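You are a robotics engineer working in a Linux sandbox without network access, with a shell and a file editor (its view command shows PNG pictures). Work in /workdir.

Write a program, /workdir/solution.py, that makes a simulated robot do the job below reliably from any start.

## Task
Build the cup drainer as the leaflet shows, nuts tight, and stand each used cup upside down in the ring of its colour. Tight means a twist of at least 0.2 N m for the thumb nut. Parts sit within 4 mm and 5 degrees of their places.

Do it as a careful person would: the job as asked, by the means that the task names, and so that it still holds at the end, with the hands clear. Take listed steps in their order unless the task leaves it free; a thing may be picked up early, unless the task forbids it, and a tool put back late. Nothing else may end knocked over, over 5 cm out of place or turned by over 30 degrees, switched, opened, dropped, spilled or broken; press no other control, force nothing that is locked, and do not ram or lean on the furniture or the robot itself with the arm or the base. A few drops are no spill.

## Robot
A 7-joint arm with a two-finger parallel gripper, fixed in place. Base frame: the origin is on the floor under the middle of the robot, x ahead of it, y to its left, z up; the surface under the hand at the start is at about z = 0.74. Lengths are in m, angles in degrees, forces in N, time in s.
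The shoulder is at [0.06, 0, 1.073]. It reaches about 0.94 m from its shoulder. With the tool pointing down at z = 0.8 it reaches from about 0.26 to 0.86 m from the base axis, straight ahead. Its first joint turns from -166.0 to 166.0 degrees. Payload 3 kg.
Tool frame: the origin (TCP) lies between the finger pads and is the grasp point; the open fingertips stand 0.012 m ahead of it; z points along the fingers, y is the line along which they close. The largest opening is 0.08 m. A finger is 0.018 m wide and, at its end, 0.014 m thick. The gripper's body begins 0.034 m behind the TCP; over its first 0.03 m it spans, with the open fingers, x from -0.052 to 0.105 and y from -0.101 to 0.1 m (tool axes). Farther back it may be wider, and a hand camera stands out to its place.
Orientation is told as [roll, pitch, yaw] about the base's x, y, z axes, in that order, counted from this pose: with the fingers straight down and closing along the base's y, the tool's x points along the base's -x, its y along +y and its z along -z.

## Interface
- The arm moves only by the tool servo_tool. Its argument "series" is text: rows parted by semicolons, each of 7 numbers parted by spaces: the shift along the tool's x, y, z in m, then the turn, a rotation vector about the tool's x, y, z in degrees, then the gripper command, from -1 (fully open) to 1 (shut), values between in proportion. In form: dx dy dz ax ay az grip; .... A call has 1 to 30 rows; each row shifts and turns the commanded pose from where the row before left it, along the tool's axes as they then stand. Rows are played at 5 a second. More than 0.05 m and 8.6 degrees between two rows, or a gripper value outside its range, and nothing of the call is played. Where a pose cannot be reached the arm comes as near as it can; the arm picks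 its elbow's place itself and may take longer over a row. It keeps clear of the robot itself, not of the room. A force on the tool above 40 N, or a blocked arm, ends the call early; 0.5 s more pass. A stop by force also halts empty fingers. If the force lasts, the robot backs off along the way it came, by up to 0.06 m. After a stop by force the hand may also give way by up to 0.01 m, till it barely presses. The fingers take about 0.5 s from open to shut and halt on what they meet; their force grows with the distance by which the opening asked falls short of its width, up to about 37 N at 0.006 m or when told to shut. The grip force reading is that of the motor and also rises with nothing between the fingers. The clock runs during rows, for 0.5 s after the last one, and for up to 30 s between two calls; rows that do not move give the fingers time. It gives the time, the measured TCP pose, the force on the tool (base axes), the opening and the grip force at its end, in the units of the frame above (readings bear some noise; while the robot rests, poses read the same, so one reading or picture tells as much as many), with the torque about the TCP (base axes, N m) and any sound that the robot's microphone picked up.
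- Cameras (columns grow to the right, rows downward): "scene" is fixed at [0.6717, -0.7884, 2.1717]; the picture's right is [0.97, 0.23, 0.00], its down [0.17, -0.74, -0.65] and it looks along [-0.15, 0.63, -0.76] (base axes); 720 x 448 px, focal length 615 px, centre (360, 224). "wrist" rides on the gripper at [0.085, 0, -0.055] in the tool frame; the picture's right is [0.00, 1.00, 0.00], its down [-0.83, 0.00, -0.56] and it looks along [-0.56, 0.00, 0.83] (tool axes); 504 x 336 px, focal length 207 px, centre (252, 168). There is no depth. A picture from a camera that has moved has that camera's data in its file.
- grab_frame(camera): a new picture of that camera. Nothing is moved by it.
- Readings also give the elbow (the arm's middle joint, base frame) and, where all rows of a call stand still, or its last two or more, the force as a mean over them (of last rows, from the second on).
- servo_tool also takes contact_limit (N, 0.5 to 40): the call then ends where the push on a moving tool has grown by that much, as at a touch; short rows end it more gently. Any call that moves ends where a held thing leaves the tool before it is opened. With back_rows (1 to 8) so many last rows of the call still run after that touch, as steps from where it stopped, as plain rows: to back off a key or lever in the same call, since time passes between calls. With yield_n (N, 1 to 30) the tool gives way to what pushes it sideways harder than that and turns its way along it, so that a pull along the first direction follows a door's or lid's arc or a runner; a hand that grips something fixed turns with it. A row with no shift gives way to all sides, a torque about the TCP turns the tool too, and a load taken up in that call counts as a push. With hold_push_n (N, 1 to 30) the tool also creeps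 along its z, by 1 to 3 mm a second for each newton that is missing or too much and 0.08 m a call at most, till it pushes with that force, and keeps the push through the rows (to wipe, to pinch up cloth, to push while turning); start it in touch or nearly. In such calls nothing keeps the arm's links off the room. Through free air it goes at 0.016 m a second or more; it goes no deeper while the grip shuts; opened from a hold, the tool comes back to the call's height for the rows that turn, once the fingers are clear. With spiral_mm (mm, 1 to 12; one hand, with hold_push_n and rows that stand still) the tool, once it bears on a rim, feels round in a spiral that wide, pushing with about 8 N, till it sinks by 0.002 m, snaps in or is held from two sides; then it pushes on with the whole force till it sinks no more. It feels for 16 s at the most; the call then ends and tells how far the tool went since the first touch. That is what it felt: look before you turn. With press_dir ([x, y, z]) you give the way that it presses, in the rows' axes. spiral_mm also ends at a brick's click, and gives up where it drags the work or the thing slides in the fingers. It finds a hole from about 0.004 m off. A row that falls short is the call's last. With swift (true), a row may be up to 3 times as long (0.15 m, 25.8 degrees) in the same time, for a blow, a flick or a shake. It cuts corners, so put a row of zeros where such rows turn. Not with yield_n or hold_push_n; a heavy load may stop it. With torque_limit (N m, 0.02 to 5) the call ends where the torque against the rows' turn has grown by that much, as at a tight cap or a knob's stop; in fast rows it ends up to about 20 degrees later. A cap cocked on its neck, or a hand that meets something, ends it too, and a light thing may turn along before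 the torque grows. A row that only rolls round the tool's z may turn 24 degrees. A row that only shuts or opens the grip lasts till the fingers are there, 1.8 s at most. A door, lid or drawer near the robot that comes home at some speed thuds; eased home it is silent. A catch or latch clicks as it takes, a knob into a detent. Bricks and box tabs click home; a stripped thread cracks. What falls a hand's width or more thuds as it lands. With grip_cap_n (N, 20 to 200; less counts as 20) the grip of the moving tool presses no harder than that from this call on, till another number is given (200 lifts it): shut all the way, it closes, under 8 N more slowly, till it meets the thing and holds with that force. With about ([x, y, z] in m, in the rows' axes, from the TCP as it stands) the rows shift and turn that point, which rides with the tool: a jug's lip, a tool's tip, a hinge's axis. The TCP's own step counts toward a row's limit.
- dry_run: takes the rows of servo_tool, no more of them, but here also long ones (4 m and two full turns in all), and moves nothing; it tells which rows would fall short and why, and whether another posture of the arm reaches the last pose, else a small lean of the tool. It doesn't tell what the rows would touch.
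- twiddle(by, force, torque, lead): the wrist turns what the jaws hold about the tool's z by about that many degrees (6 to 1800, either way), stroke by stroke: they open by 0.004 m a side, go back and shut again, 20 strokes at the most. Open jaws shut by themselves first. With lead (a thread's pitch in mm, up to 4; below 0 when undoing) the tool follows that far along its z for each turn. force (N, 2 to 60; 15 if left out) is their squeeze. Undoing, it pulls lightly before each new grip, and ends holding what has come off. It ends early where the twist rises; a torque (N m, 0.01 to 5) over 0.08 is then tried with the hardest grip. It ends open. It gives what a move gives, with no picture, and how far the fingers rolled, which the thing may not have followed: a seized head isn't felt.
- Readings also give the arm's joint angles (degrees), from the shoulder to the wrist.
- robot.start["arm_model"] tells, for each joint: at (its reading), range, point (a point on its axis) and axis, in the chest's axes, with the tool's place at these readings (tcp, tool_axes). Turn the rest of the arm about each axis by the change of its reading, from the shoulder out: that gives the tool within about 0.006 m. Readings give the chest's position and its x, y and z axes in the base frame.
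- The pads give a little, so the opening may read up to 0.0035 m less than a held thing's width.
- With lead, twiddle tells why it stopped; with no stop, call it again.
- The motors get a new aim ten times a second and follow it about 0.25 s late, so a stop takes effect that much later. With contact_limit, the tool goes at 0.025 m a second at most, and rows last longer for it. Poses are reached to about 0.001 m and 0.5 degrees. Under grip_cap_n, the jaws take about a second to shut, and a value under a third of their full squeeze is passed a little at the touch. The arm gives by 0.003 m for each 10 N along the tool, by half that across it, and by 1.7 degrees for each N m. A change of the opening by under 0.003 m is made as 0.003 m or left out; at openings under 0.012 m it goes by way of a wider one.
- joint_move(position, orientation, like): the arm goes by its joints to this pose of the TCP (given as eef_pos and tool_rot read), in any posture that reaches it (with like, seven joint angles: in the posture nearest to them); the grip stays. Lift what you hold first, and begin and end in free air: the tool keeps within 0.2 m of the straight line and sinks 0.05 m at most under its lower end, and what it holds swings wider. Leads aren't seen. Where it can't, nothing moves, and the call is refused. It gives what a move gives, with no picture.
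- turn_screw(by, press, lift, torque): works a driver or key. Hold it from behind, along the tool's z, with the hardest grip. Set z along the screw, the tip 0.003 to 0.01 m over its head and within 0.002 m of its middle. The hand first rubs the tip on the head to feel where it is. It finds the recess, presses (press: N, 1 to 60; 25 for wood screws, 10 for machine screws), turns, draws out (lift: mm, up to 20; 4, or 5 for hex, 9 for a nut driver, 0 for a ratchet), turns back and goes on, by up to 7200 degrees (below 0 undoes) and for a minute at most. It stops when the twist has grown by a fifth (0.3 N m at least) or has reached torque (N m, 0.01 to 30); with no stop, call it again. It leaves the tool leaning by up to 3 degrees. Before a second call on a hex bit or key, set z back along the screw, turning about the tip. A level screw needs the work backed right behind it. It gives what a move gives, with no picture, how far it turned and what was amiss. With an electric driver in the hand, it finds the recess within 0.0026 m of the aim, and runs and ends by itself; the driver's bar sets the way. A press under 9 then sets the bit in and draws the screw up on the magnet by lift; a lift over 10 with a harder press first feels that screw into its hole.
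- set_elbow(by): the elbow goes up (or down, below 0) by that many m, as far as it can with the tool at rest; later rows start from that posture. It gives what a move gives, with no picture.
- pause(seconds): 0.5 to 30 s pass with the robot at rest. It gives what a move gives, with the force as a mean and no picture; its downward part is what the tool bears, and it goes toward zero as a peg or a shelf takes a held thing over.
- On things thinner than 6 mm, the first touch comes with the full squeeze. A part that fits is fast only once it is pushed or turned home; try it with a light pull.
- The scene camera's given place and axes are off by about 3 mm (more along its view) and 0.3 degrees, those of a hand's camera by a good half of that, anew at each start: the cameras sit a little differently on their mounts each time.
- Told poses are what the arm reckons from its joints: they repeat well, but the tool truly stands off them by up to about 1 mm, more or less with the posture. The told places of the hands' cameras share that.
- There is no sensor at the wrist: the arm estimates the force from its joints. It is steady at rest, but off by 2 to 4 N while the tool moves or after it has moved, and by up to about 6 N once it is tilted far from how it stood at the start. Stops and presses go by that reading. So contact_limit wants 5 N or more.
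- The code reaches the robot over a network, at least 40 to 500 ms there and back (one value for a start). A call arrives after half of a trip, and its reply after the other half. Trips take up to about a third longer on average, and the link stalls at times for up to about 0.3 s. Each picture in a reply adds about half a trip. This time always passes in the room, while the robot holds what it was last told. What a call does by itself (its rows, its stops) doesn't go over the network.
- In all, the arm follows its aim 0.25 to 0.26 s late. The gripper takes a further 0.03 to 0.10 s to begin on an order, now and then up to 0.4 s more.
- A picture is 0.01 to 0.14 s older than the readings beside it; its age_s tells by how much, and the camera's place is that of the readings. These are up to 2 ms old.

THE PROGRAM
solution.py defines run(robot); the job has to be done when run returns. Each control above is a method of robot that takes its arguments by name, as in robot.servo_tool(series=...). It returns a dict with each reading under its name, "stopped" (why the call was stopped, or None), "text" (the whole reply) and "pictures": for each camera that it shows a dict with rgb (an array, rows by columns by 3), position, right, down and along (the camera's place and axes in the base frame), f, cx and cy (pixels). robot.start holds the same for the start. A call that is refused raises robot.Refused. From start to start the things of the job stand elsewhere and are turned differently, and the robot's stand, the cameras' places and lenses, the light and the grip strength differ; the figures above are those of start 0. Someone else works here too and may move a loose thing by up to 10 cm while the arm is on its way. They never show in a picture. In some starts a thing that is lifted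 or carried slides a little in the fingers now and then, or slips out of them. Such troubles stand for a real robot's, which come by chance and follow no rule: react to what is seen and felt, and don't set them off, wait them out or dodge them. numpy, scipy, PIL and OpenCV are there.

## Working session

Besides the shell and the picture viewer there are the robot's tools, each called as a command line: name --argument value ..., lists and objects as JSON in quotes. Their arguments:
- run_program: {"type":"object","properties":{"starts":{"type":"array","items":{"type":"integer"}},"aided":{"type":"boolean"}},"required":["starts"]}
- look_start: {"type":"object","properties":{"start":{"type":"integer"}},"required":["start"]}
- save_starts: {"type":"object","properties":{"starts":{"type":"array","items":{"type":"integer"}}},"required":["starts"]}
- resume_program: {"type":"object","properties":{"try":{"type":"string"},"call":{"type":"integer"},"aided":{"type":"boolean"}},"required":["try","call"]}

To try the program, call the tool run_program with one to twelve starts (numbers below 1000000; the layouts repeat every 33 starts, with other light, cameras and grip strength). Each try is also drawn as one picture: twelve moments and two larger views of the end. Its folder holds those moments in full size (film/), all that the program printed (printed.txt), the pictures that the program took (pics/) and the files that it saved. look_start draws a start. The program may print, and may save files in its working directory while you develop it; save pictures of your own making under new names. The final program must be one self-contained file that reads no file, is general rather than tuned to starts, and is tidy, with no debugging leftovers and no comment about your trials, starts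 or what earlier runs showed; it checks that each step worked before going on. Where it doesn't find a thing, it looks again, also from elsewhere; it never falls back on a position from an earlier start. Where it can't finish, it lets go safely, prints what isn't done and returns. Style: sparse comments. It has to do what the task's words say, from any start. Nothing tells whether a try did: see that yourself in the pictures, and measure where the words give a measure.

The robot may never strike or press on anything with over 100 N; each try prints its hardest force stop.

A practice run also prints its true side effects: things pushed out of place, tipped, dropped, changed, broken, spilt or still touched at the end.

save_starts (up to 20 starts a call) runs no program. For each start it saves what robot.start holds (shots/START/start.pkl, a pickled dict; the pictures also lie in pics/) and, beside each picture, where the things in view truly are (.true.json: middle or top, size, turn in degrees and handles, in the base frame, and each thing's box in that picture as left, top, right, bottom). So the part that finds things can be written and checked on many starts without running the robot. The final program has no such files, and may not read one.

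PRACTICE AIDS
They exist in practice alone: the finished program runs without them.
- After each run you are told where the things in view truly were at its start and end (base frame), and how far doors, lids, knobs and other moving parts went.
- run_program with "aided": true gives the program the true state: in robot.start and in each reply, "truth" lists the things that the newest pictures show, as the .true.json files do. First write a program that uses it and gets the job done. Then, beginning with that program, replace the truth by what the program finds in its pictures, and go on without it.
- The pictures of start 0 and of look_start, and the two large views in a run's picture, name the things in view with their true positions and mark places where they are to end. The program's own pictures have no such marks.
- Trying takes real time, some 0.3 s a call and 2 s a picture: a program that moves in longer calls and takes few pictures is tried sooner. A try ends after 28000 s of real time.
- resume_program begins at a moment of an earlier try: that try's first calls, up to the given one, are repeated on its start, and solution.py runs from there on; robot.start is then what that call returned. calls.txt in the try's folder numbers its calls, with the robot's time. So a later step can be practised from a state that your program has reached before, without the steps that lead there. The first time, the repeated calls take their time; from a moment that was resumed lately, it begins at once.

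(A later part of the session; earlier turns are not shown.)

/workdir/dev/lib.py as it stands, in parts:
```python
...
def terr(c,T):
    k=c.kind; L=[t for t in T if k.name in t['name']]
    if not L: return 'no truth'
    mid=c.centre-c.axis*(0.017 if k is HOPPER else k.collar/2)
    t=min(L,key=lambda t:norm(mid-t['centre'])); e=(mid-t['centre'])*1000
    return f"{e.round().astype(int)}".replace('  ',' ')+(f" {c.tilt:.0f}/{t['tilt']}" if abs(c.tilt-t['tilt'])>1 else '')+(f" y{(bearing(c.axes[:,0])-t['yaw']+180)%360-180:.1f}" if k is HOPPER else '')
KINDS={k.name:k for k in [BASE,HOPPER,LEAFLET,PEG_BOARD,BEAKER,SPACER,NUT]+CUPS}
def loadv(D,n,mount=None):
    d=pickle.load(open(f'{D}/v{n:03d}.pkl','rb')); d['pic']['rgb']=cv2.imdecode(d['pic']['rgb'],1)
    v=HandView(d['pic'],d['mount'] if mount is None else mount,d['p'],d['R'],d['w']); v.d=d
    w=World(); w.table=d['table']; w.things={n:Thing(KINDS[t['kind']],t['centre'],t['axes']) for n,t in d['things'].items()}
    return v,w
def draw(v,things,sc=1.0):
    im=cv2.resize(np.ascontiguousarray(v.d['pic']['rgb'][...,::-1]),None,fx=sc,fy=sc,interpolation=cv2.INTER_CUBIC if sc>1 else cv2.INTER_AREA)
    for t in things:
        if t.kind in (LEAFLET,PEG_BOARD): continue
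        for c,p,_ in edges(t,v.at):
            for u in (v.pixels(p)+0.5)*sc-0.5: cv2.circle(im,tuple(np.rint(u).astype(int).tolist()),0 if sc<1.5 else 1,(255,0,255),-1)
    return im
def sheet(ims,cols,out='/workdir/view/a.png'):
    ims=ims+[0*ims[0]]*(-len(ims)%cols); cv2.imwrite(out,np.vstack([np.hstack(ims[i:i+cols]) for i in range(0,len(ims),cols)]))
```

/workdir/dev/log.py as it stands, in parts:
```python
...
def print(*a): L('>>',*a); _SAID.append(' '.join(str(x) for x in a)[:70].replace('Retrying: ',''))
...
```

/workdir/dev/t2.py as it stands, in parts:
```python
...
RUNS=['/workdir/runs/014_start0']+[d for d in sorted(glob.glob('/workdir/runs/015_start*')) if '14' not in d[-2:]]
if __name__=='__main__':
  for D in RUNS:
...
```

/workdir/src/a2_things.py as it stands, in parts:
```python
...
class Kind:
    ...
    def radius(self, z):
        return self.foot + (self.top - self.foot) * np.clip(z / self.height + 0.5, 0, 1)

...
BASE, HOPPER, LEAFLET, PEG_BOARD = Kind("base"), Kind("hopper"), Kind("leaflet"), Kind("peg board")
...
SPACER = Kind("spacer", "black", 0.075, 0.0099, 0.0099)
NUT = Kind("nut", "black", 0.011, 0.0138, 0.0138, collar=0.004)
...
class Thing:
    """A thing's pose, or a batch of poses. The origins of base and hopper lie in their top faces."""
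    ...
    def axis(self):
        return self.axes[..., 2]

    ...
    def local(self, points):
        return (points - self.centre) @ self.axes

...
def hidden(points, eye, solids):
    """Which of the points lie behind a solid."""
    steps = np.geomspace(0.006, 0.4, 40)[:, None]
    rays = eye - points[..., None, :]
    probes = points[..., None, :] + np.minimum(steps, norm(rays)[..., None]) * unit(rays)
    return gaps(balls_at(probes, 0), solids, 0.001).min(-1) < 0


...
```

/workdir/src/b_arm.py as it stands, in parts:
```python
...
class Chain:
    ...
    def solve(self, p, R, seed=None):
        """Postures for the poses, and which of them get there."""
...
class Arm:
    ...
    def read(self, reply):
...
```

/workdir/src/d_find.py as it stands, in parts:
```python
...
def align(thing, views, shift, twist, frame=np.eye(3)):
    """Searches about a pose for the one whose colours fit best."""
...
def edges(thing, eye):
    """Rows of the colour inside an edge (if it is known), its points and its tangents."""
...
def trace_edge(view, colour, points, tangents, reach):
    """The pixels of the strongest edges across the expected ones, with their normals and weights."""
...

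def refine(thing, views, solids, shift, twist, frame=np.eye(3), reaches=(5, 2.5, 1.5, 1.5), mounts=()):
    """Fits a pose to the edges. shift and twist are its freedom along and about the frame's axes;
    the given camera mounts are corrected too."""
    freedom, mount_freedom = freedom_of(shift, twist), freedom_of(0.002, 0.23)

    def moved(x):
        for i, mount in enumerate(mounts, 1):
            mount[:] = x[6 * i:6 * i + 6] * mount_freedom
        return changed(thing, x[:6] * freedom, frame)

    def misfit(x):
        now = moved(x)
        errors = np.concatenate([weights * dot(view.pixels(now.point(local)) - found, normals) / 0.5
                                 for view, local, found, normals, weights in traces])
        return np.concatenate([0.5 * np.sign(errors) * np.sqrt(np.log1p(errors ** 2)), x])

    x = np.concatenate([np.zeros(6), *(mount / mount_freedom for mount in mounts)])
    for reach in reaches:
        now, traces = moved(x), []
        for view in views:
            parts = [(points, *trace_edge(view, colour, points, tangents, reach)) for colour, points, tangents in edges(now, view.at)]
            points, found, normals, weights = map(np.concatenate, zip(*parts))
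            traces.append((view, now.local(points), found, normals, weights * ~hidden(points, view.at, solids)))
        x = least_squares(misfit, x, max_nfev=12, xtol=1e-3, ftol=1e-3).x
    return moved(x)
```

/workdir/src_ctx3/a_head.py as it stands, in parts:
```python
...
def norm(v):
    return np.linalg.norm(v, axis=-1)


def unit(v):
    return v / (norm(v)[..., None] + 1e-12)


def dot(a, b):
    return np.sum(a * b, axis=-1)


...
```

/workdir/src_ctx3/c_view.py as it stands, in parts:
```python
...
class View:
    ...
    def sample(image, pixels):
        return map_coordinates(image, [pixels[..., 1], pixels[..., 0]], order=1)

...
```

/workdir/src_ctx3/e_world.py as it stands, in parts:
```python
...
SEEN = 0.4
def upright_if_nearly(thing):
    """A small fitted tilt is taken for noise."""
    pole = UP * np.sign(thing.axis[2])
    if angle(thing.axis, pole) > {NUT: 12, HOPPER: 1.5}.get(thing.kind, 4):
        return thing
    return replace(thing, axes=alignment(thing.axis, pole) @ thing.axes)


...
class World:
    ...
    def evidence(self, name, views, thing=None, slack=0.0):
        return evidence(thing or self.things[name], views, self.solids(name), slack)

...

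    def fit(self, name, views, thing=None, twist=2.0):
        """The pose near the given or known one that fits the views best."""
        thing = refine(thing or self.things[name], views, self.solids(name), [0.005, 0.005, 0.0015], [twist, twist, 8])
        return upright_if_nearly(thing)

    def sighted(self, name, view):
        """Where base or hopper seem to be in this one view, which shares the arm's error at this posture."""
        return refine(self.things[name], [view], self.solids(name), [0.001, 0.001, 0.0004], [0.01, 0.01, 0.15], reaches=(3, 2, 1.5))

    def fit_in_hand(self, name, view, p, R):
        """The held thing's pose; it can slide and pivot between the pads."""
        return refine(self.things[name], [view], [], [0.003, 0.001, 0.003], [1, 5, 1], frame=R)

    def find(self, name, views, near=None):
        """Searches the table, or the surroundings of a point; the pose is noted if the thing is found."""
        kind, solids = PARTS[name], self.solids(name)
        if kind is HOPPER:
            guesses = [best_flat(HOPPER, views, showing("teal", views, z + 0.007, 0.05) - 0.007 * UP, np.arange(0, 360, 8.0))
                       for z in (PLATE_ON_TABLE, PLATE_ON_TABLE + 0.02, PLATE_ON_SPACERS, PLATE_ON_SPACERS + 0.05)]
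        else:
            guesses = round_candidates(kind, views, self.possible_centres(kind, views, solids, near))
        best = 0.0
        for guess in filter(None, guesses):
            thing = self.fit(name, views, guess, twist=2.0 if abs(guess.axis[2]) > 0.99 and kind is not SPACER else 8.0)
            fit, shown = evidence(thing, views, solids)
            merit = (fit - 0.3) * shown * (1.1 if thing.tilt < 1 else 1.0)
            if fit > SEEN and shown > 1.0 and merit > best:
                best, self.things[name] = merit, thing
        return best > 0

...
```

```bash
cd /workdir && python - <<'E'
def sub(f,a,b,n=1):
    s=open(f).read(); assert s.count(a)>=1,(f,a); open(f,'w').write(s.replace(a,b) if n==0 else s.replace(a,b,n))
f='src/e_world.py'
s=open(f).read()
a=s.index('    def fit(self'); b=s.index('    def sighted')
s=s[:a]+'''    def fit(self, name, views, thing=None):
        """The pose close to the given or known one that fits the views best."""
        thing, solids = thing or self.things[name], self.solids(name)
        twist = 2 if thing.kind is HOPPER or (thing.kind is NUT and abs(thing.axis[2]) > 0.99) else 6
        return upright_if_nearly(refine(thing, views, solids, [0.005, 0.005, 0.002], [twist, twist, 8]))

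    def refit(self, name, views, thing=None):
        """Like fit, for a pose that may be a finger's width off."""
        thing = thing or self.things[name]
        twist = [2, 2, 4] if thing.kind is HOPPER else [8, 8, 12]
        near, far = (self.fit(name, views, start) for start in (thing, align(thing, views, [0.009, 0.009, 0.002], twist)))
        return far if self.evidence(name, views, far)[0] > self.evidence(name, views, near)[0] + 0.03 else near

'''+s[b:]
a=s.index('    def fit_in_hand'); b=s.index('    def find(')
s=s[:a]+'''    def fit_in_hand(self, name, view, R):
        """The held thing's pose; it can slide and pivot between the pads."""
        thing = self.things[name]
        near, far = (refine(start, [view], [], [0.003, 0.001, 0.003], [1.5, 5, 1.5], R)
                     for start in (thing, align(thing, [view], [0.005, 0.0005, 0.005], [1, 14, 1], R)))
        return far if evidence(far, [view], [])[0] > max(SEEN, evidence(near, [view], [])[0] + 0.1) else near

'''+s[b:]
s=s.replace('thing = self.fit(name, views, guess, twist=2.0 if abs(guess.axis[2]) > 0.99 and kind is not SPACER else 8.0)','thing = self.refit(name, views, guess)')
open(f,'w').write(s)
E
cat > dev/t6.py <<'E'
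exec(open('/workdir/dev/lib.py').read())
D='runs/018_start3'
for name,ns,n0 in (('orange cup',[48],48),('orange cup',[49,50,51],52),('orange cup',[52],52),('orange cup',[60],60),('orange cup',[61],61),('orange cup',[61,62],61),('teal cup',[81],81),('first nut',[32],32),('first spacer',[15],15),('beaker',[10],10),('hopper',[25],25)):
    V=[loadv(D,n)[0] for n in ns]; w=loadv(D,n0)[1]; T=V[-1].d['truth']; t0=time.time()
    a=w.fit(name,V); b=w.refit(name,V)
    print(name,ns,terr(w.things[name],T),'| fit',terr(a,T),'%.2f'%w.evidence(name,V,a)[0],'| refit',terr(b,T),'%.2f'%w.evidence(name,V,b)[0],round(time.time()-t0,2))
for n in range(8,110):
    v,w=loadv(D,n); name=v.d['held']
    if name and n in (8,9,13,14,23,24,28,29,36,37,46,47,54,55,56,57,58,59,63,64,79,80,84,85):
        a=w.fit_in_hand(name,v,v.d['R']); print(n,name,terr(w.things[name],v.d['truth']),'->',terr(a,v.d['truth']),'%.2f'%evidence(a,[v],[])[0])
E
python dev/t6.py
```

```text
orange cup [48] [15 12 -3] | fit [15 11 -3] 80/81 0.06 | refit [ 1 4 -5] 75/81 0.63 0.08
orange cup [49, 50, 51] [-2 11 1] | fit [-3 9 0] 85/81 0.53 | refit [0 0 1] 0.70 0.18
orange cup [52] [-2 11 1] | fit [-3 10 1] 0.33 | refit [ 2 -1 1] 79/81 0.77 0.07
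orange cup [60] [-1 -1 -2] 180/159 | fit [-5 -2 -2] 176/159 0.74 | refit [-5 -2 -2] 176/159 0.74 0.09
orange cup [61] [-6 -1 -2] 180/159 | fit [-8 -5 -2] 180/159 0.27 | refit [ 0 1 -1] 0.65 0.08
orange cup [61, 62] [-6 -1 -2] 180/159 | fit [-8 -5 -1] 180/159 0.31 | refit [ 0 1 -1] 0.53 0.15
teal cup [81] [ 8 0 -3] | fit [ 1 1 -1] 0.68 | refit [ 1 3 -4] 83/81 0.81 0.08
first nut [32] [3 0 0] | fit [ 1 0 -1] 0.70 | refit [ 1 0 -1] 0.70 0.06
first spacer [15] [ 1 -1 0] | fit [1 0 0] 0.49 | refit [1 0 0] 0.49 0.07
beaker [10] [ 0 -1 0] | fit [ 0 -1 1] 0.58 | refit [-2 -3 1] 6/0 0.67 0.08
hopper [25] [-1 0 0] y-0.1 | fit [0 0 0] y-0.0 0.93 | refit [0 0 0] y-0.0 0.93 0.11
8 beaker [1 0 0] -> [1 0 0] 0.64
9 beaker [0 0 0] -> [0 0 0] 0.48
13 first spacer [ 1 -1 0] -> [ 0 -1 0] 0.90
14 first spacer [1 0 0] -> [1 0 0] 0.93
23 hopper [1 0 0] y-0.2 -> [0 0 0] y-0.3 0.82
24 hopper [0 0 0] y0.1 -> [0 0 0] y0.1 0.82
28 first nut [ 0 -1 -1] -> [ 0 0 -1] 2/0 0.91
29 first nut [ 0 0 -1] 0/2 -> [ 1 0 -1] 0/2 0.47
36 second nut [ 0 -1 0] -> [-17  2 -6] 16/0 0.60
37 second nut [-1 0 -1] -> [-15  7 -10] 15/1 0.65
46 orange cup [1 1 0] -> [1 1 0] 1/0 0.63
47 orange cup [0 0 0] 81/82 -> [0 0 0] 80/82 0.71
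54 orange cup [ 0 1 -2] -> [ 0 0 -2] 80/81 0.65
55 orange cup [-2 -2 1] 180/176 -> [-11 -1 -6] 178/176 0.59
56 orange cup [-3 -2 0] 180/177 -> [-11 -1 -8] 0.69
57 orange cup [-4 -1 1] 180/173 -> [-10 -1 -5] 176/173 0.74
58 orange cup [-7 -2 0] 180/165 -> [-12 -1 -2] 170/165 0.63
59 orange cup [-6 -2 0] 180/162 -> [-7 -1 1] 179/162 0.56
63 orange cup [-1 -2 7] 180/174 -> [-2 7 -5] 171/174 0.62
64 orange cup [-2 -1 8] 180/174 -> [-1 4 -3] 172/174 0.49
79 teal cup [ 0 -1 0] -> [-9 -2 -8] 10/0 0.78
80 teal cup [2 0 0] -> [2 0 1] 0.64
84 teal cup [1 0 0] 82/81 -> [ 2 -1 0] 0.63
85 teal cup [-1 1 5] 180/178 -> [-12 -2  7] 0.77
```

```bash
cd /workdir && cat > dev/cm.py <<'E'
exec(open('/workdir/dev/lib.py').read())
ims=[];ms=[]
for a in sys.argv[2:]:
    D,n,name=a.split(':'); D=glob.glob('runs/'+D)[0]; v,w=loadv(D,int(n)); t=w.things[name.replace('_',' ')]
    ims.append(draw(v,[t],float(sys.argv[1]))); m=cv2.resize((v.maps[t.kind.colour]*255).astype(np.uint8),ims[-1].shape[1::-1]); ms.append(np.dstack([m]*3))
sheet(ims+ms,len(ims))
E
python dev/cm.py 0.8 018_start3:79:teal_cup 018_start3:55:orange_cup 018_start3:36:second_nut 018_start3:10:beaker 018_start3:63:orange_cup
```

```text
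(no output)
```

View /workdir/view/a.png

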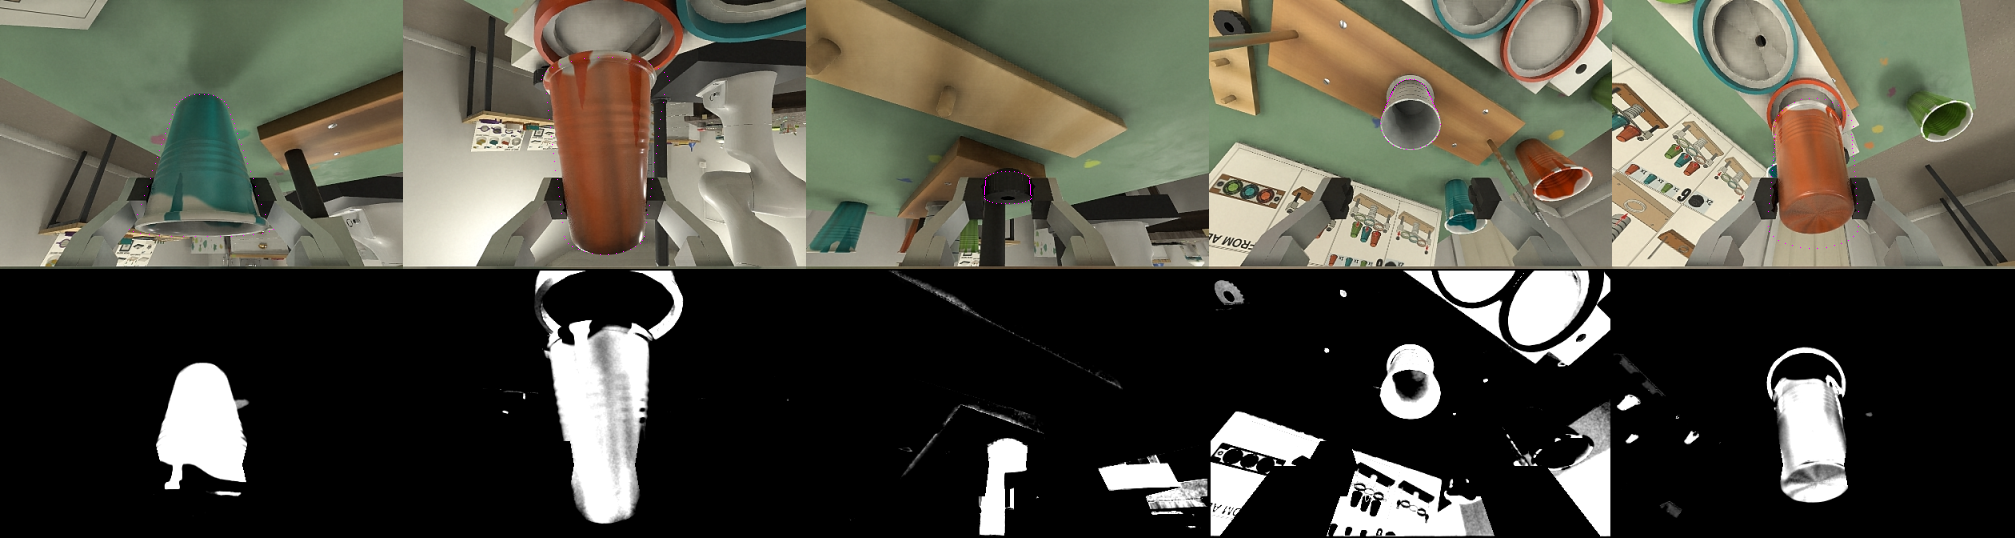

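```bash
cd /workdir && cat > dev/t7.py <<'E'
exec(open('/workdir/dev/lib.py').read())
import copy
class Sq:
    def __init__(s,v,t,sx,sy):
        s.v=v; y=v.d['R'][:,1]; x=unit(np.cross(y,t.axis)); s.c=t.centre; s.A=np.eye(3)+(sy-1)*np.outer(y,y)+(sx-1)*np.outer(x,x)
        s.at=s.c+np.linalg.solve(s.A,v.at-s.c); s.rgb=v.rgb; s.maps=v.maps; s.open=v.open; s.f=v.f; s.sample=v.sample
    def pixels(s,p): return s.v.pixels(s.c+(p-s.c)@s.A)
    def colour(s,n,p): return s.sample(s.maps[n],s.pixels(p))
def res(v,t):
    out=[]
    for c,p,tg in edges(t,v.at):
        f,n,w=trace_edge(v,c,p,tg,5); e=dot(f-v.pixels(p),n)*norm(p-v.at)/v.f*1e3; out.append(np.where(w>0.3,e,np.nan))
    return out
if __name__=='__main__':
  np.set_printoptions(precision=1)
  for D in ('runs/020_start2','runs/020_start9'):
    for n in range(6,50):
        try: v,w=loadv(D,n)
        except: break
        T=[t for t in v.d['truth'] if 'cup' in t['name']]
        if not T: continue
        t=min(T,key=lambda t:norm(t['centre']-v.d['p'])); name=t['name'][5:]
        if norm(t['centre']-v.d['p'])>0.04 or n%7 not in (0,1): continue
        c=Thing(KINDS[name],np.array(t['centre']),np.eye(3)); r=res(v,c)
        print(n,name[:3],v.d['w'],t['tilt'],*[np.array([np.nanmedian(q) for q in x.reshape(4,4)]) for x in r])
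E
python dev/t7.py 2>/dev/null
```

```text
7 ora 0.08 0 [-2.3 -1.3 -3.1 -1.3] [-2.3 -0.5 -0.1  1.1] [ nan -0.2  1.3 -0.4] [-1.4 -1.4 -0.9  nan]
8 ora 0.08 0 [-0.6 -1.  -3.2 -1.4] [-2.4 -0.5  0.   1.5] [-0.6  0.   1.3 -0.3] [-1.5 -1.3 -0.8  nan]
14 ora 0.0795 0 [-2.9 -1.5 -2.3 -0.8] [-1.7 -0.3 -0.2  0.4] [ nan -0.7  0.9 -0.4] [-0.7 -0.6 -0.1 -1.9]
15 ora 0.0602 0 [-1.3 -1.2 -1.3 -1.5] [ 0.5 -1.1 -0.8  1.7] [-2.5 -1.2 -1.   nan] [-1.4 -1.6 -1.4  nan]
21 tea 0.08 0 [nan nan nan nan] [-1.3 -2.1  nan -0.2]
22 tea 0.08 0 [nan nan nan nan] [-1.3 -2.2  nan -0.2]
28 tea 0.0797 0 [-3.1 -3.3  nan  nan] [-1.6  nan  nan  0.7]
29 tea 0.06 0 [nan nan nan nan] [ nan  nan  nan -1.3]
35 gre 0.0795 0 [-3.1 -3.5 -3.5 -3.3] [ 0.1 -2.4 -1.8  0.3]
36 gre 0.0795 0 [-3.1 -3.5 -3.5  2.6] [ 0.   nan -1.8  0.3]
42 gre 0.08 0 [nan nan 1.4 0.8] [-0.8  nan  nan  0.7]
43 gre 0.0602 0 [nan nan 0.7 1. ] [ 0.6  nan  nan -1.3]
7 ora 0.0799 0 [-1.  -1.4  nan  nan] [-1.5  0.1  0.2 -0.2] [-0.8 -0.7  0.7  0.6] [ nan -1.4 -1.5  nan]
8 ora 0.0799 0 [-1.1 -1.6  nan  nan] [-1.4  0.2  0.3 -0.2] [-0.8 -0.7  0.7 -0.8] [ nan -2.7 -0.9  nan]
14 ora 0.0799 0 [-0.8 -1.6  nan  nan] [-1.9 -0.   0.2  0.8] [-0.3 -0.3  1.  -0.5] [ nan -1.5 -1.1  nan]
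15 ora 0.0605 0 [-0.9 -0.7 -0.8 -1.3] [ nan -1.6  0.3  nan] [-1.3 -0.7  0.   nan] [ nan -1.4 -1.4  nan]
21 tea 0.0796 0 [ 0.3 -0.1 -0.4 -1.2] [nan nan nan nan] [0.1 0.4 1.2 0.8] [-0.4 -0.7 -0.9 -1.3]
22 tea 0.0796 0 [ 0.3 -0.1 -0.4 -1.1] [nan nan nan nan] [0.1 0.3 1.2 0.8] [-0.4 -0.8 -0.8 -0.9]
28 tea 0.0799 0 [-0.  -0.2 -0.2 -0.2] [nan nan nan nan] [-0.5 -0.3  0.5 -0.1] [ 0.2 -0.1 -0.1 -0.4]
29 tea 0.0602 0 [-1.3 -0.3 -0.3 -0.6] [nan nan nan nan] [-1.3 -1.4 -0.7  nan] [-0.8 -0.6 -1.3  nan]
35 gre 0.0799 0 [-1.1 -0.5  0.3 -0.1]
36 gre 0.0799 0 [-1.2 -0.6  0.2 -0.2]
42 gre 0.0799 0 [-1.8 -1.9 -0.8  0.3]
43 gre 0.0598 0 [nan nan nan -1.]
```

```bash
cd /workdir && python - <<'E'
def sub(f,a,b,n=1):
    s=open(f).read(); assert s.count(a)>=1,(f,a); open(f,'w').write(s.replace(a,b) if n==0 else s.replace(a,b,n))
f='src/d_find.py'
sub(f,'''def refine(thing,''','''def trace(thing, view, solids, reach):
    """The thing's edge points, the pixels found for them with normals and weights, and which are in sight."""
    parts = [(points, *trace_edge(view, colour, points, tangents, reach)) for colour, points, tangents in edges(thing, view.at)]
    points, found, normals, weights = map(np.concatenate, zip(*parts))
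    visible = (view.sample(view.open, view.pixels(points)) > 0.99) & ~hidden(points, view.at, solids)
    return points, found, normals, weights * visible, visible


def agreement(thing, views, solids):
    """The share of the thing's visible edges that the views show where the pose has them."""
    hits = count = 0.0
    for view in views:
        points, found, normals, weights, visible = trace(thing, view, solids, 4)
        slack = 0.7 + 0.0006 * view.f / norm(points - view.at)
        hits += dot(np.sqrt(weights), np.exp(-(dot(view.pixels(points) - found, normals) / slack) ** 2 / 2))
        count += visible.sum()
    return hits / (count + 3)


def refine(thing,''')
sub(f,'''            parts = [(points, *trace_edge(view, colour, points, tangents, reach)) for colour, points, tangents in edges(now, view.at)]
            points, found, normals, weights = map(np.concatenate, zip(*parts))
            traces.append((view, now.local(points), found, normals, weights * ~hidden(points, view.at, solids)))
''','''            points, found, normals, weights, _ = trace(now, view, solids, reach)
            traces.append((view, now.local(points), found, normals, weights))
''')
E
cat > dev/t6.py <<'E'
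exec(open('/workdir/dev/lib.py').read())
D='runs/018_start3'
def q(t,V,S,T): return terr(t,T)+' %.2f %.2f'%(evidence(t,V,S)[0],agreement(t,V,S))
for name,ns,n0 in (('orange cup',[48],48),('orange cup',[49,50,51],52),('orange cup',[52],52),('orange cup',[60],60),('orange cup',[61],61),('orange cup',[61,62],61),('teal cup',[81],81),('first nut',[32],32),('first spacer',[15],15),('beaker',[10],10),('hopper',[25],25)):
    V=[loadv(D,n)[0] for n in ns]; w=loadv(D,n0)[1]; T=V[-1].d['truth']; S=w.solids(name); t=w.things[name]
    a=w.fit(name,V); b=w.fit(name,V,align(t,V,[0.009,0.009,0.002],[2,2,4] if t.kind is HOPPER else [8,8,12]))
    print(name,ns,'| near',q(a,V,S,T),'| far',q(b,V,S,T))
for n in (8,9,13,14,23,24,28,29,36,37,46,47,54,55,56,57,58,59,63,64,79,80,84,85):
    v,w=loadv(D,n); name=v.d['held']; R=v.d['R']; t=w.things[name]
    a,b=(refine(s,[v],[],[0.003, 0.001, 0.003], [1.5, 5, 1.5], R) for s in (t,align(t,[v],[0.005, 0.0005, 0.005], [1, 14, 1], R)))
    print(n,name,'| near',q(a,[v],[],v.d['truth']),'| far',q(b,[v],[],v.d['truth']))
E
python dev/t6.py
```

```text
orange cup [48] | near [15 11 -3] 80/81 0.06 0.12 | far [ 1 4 -5] 75/81 0.63 0.61
orange cup [49, 50, 51] | near [-3 9 0] 85/81 0.53 0.28 | far [0 0 1] 0.70 0.63
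orange cup [52] | near [-3 10 1] 0.33 0.29 | far [ 2 -1 1] 79/81 0.77 0.54
orange cup [60] | near [-5 -2 -2] 176/159 0.74 0.51 | far [-6 -2 -2] 175/159 0.75 0.55
orange cup [61] | near [-8 -5 -2] 180/159 0.27 0.48 | far [ 0 1 -1] 0.65 0.57
orange cup [61, 62] | near [-8 -5 -1] 180/159 0.31 0.34 | far [ 0 1 -1] 0.53 0.57
teal cup [81] | near [ 1 1 -1] 0.68 0.80 | far [ 1 3 -4] 83/81 0.81 0.70
first nut [32] | near [ 1 0 -1] 0.70 0.90 | far [1 0 0] 0.70 0.90
first spacer [15] | near [1 0 0] 0.49 0.86 | far [1 0 1] 0.49 0.86
beaker [10] | near [ 0 -1 1] 0.58 0.63 | far [-2 -3 1] 6/0 0.67 0.71
hopper [25] | near [0 0 0] y-0.0 0.93 0.89 | far [0 0 0] y-0.0 0.93 0.89
8 beaker | near [1 0 0] 0.64 0.79 | far [ 1 -1 2] 2/0 0.58 0.76
9 beaker | near [0 0 0] 0.48 0.81 | far [0 1 0] 0.51 0.80
13 first spacer | near [ 0 -1 0] 0.90 0.92 | far [ 4 5 -4] 8/0 0.91 0.85
14 first spacer | near [1 0 0] 0.93 0.91 | far [ 1 8 -4] 10/1 0.82 0.81
23 hopper | near [0 0 0] y-0.3 0.82 0.84 | far [0 0 0] y-0.3 0.82 0.85
24 hopper | near [0 0 0] y0.1 0.82 0.82 | far [-1 -1 0] 2/0 y-0.1 0.84 0.56
28 first nut | near [ 0 0 -1] 2/0 0.91 0.87 | far [ 3 4 -5] 6/0 0.88 0.72
29 first nut | near [ 1 0 -1] 0/2 0.47 0.66 | far [ -8  6 -13] 15/2 0.53 0.43
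36 second nut | near [-1 -1 0] 0.46 0.55 | far [-17  2 -6] 16/0 0.61 0.55
37 second nut | near [-1 0 -1] 0.03 0.39 | far [-15  7 -10] 15/1 0.65 0.45
46 orange cup | near [1 1 0] 1/0 0.63 0.26 | far [-1 -4 -2] 11/0 0.61 0.37
47 orange cup | near [0 0 0] 80/82 0.71 0.37 | far [ 1 2 -4] 108/82 0.71 0.14
54 orange cup | near [ 0 0 -2] 80/81 0.65 0.26 | far [ 0 -1 0] 80/81 0.74 0.27
55 orange cup | near [-2 -2 1] 179/176 0.42 0.27 | far [-10 -2 -5] 0.54 0.34
56 orange cup | near [-2 -2 1] 180/177 0.53 0.20 | far [-11 -1 -8] 0.69 0.56
57 orange cup | near [-4 -2 2] 178/173 0.61 0.29 | far [-10 -1 -5] 176/173 0.73 0.46
58 orange cup | near [-7 -1 1] 179/165 0.48 0.35 | far [-12 -2 -2] 170/165 0.62 0.40
59 orange cup | near [-7 -1 1] 179/162 0.56 0.35 | far [-12 -2 -2] 165/162 0.63 0.39
63 orange cup | near [-1 -2 7] 179/174 0.09 0.23 | far [-2 7 -5] 171/174 0.62 0.36
64 orange cup | near [-2 0 6] 179/174 0.17 0.24 | far [-1 4 -3] 172/174 0.49 0.31
79 teal cup | near [ 1 -3 0] 0.60 0.53 | far [-9 -2 -8] 10/0 0.78 0.70
80 teal cup | near [2 0 1] 0.64 0.53 | far [ 1 1 -3] 90/80 0.67 0.55
84 teal cup | near [ 2 -1 0] 0.63 0.49 | far [ 1  4 -12] 85/81 0.71 0.58
85 teal cup | near [-2 1 5] 0.47 0.26 | far [-12 -2  7] 0.77 0.51
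```

```bash
cd /workdir && cat > dev/t8.py <<'E'
exec(open('/workdir/dev/t7.py').read().split("if __name__")[0])
D='runs/018_start3'; ims=[]
for n in (46,54,55,79,84,85):
    v,w=loadv(D,n); name=v.d['held']; R=v.d['R']; t=w.things[name]; best=[]
    for sy in np.arange(0.82,1.03,0.02):
        for sx in np.arange(0.94,1.17,0.03):
            s=Sq(v,t,sx,sy); a=refine(t,[s],[],[0.0007,0.0005,0.0007],[0.5,2,0.5],R,reaches=(3,2)); best.append((agreement(a,[s],[]),sx,sy,terr(a,v.d['truth']),a))
    best.sort(key=lambda b:-b[0]); D0=2*t.kind.radius(dot(v.d['p']-t.centre,t.axis))
    print(n,name,'ratio %.3f'%(v.d['w']/D0),[('%.2f'%b[0],round(b[1],2),round(b[2],2),b[3]) for b in best[:3]])
    s=Sq(v,t,*best[0][1:3]); s.d=v.d; ims.append(draw(s,[best[0][4]],2)[60:,250:760])
sheet(ims,3)
E
python dev/t8.py
```

```text
46 orange cup ratio 0.888 [('0.72', np.float64(1.0), np.float64(0.88), '[1 1 0] 1/0'), ('0.72', np.float64(1.0), np.float64(0.86), '[2 2 0] 2/0'), ('0.71', np.float64(0.97), np.float64(0.88), '[1 1 0]')]
54 orange cup ratio 0.880 [('0.55', np.float64(0.94), np.float64(0.88), '[ 0 1 -2]'), ('0.54', np.float64(1.09), np.float64(0.82), '[-1 -1 -2]'), ('0.53', np.float64(1.12), np.float64(0.82), '[-1 0 -3]')]
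55 orange cup ratio 0.883 [('0.48', np.float64(1.09), np.float64(0.92), '[-2 -2 0] 179/176'), ('0.47', np.float64(1.09), np.float64(0.9), '[-2 -1 0] 179/176'), ('0.47', np.float64(1.0), np.float64(0.82), '[-2 -1 1] 179/176')]
79 teal cup ratio 0.896 [('0.83', np.float64(0.97), np.float64(0.9), '[ 2 -1 0]'), ('0.83', np.float64(1.0), np.float64(0.9), '[ 1 -1 0]'), ('0.83', np.float64(0.94), np.float64(0.9), '[ 2 -1 0]')]
84 teal cup ratio 0.951 [('0.78', np.float64(1.0), np.float64(0.9), '[ 0 -1 1]'), ('0.78', np.float64(1.06), np.float64(0.9), '[ 0 0 -1] 79/81'), ('0.78', np.float64(1.06), np.float64(0.92), '[ 0 -1 -1]')]
85 teal cup ratio 0.922 [('0.35', np.float64(1.03), np.float64(0.84), '[-1 0 5] 180/178'), ('0.34', np.float64(1.09), np.float64(0.84), '[-2 0 5] 180/178'), ('0.34', np.float64(1.06), np.float64(0.84), '[-1 0 5] 180/178')]
```

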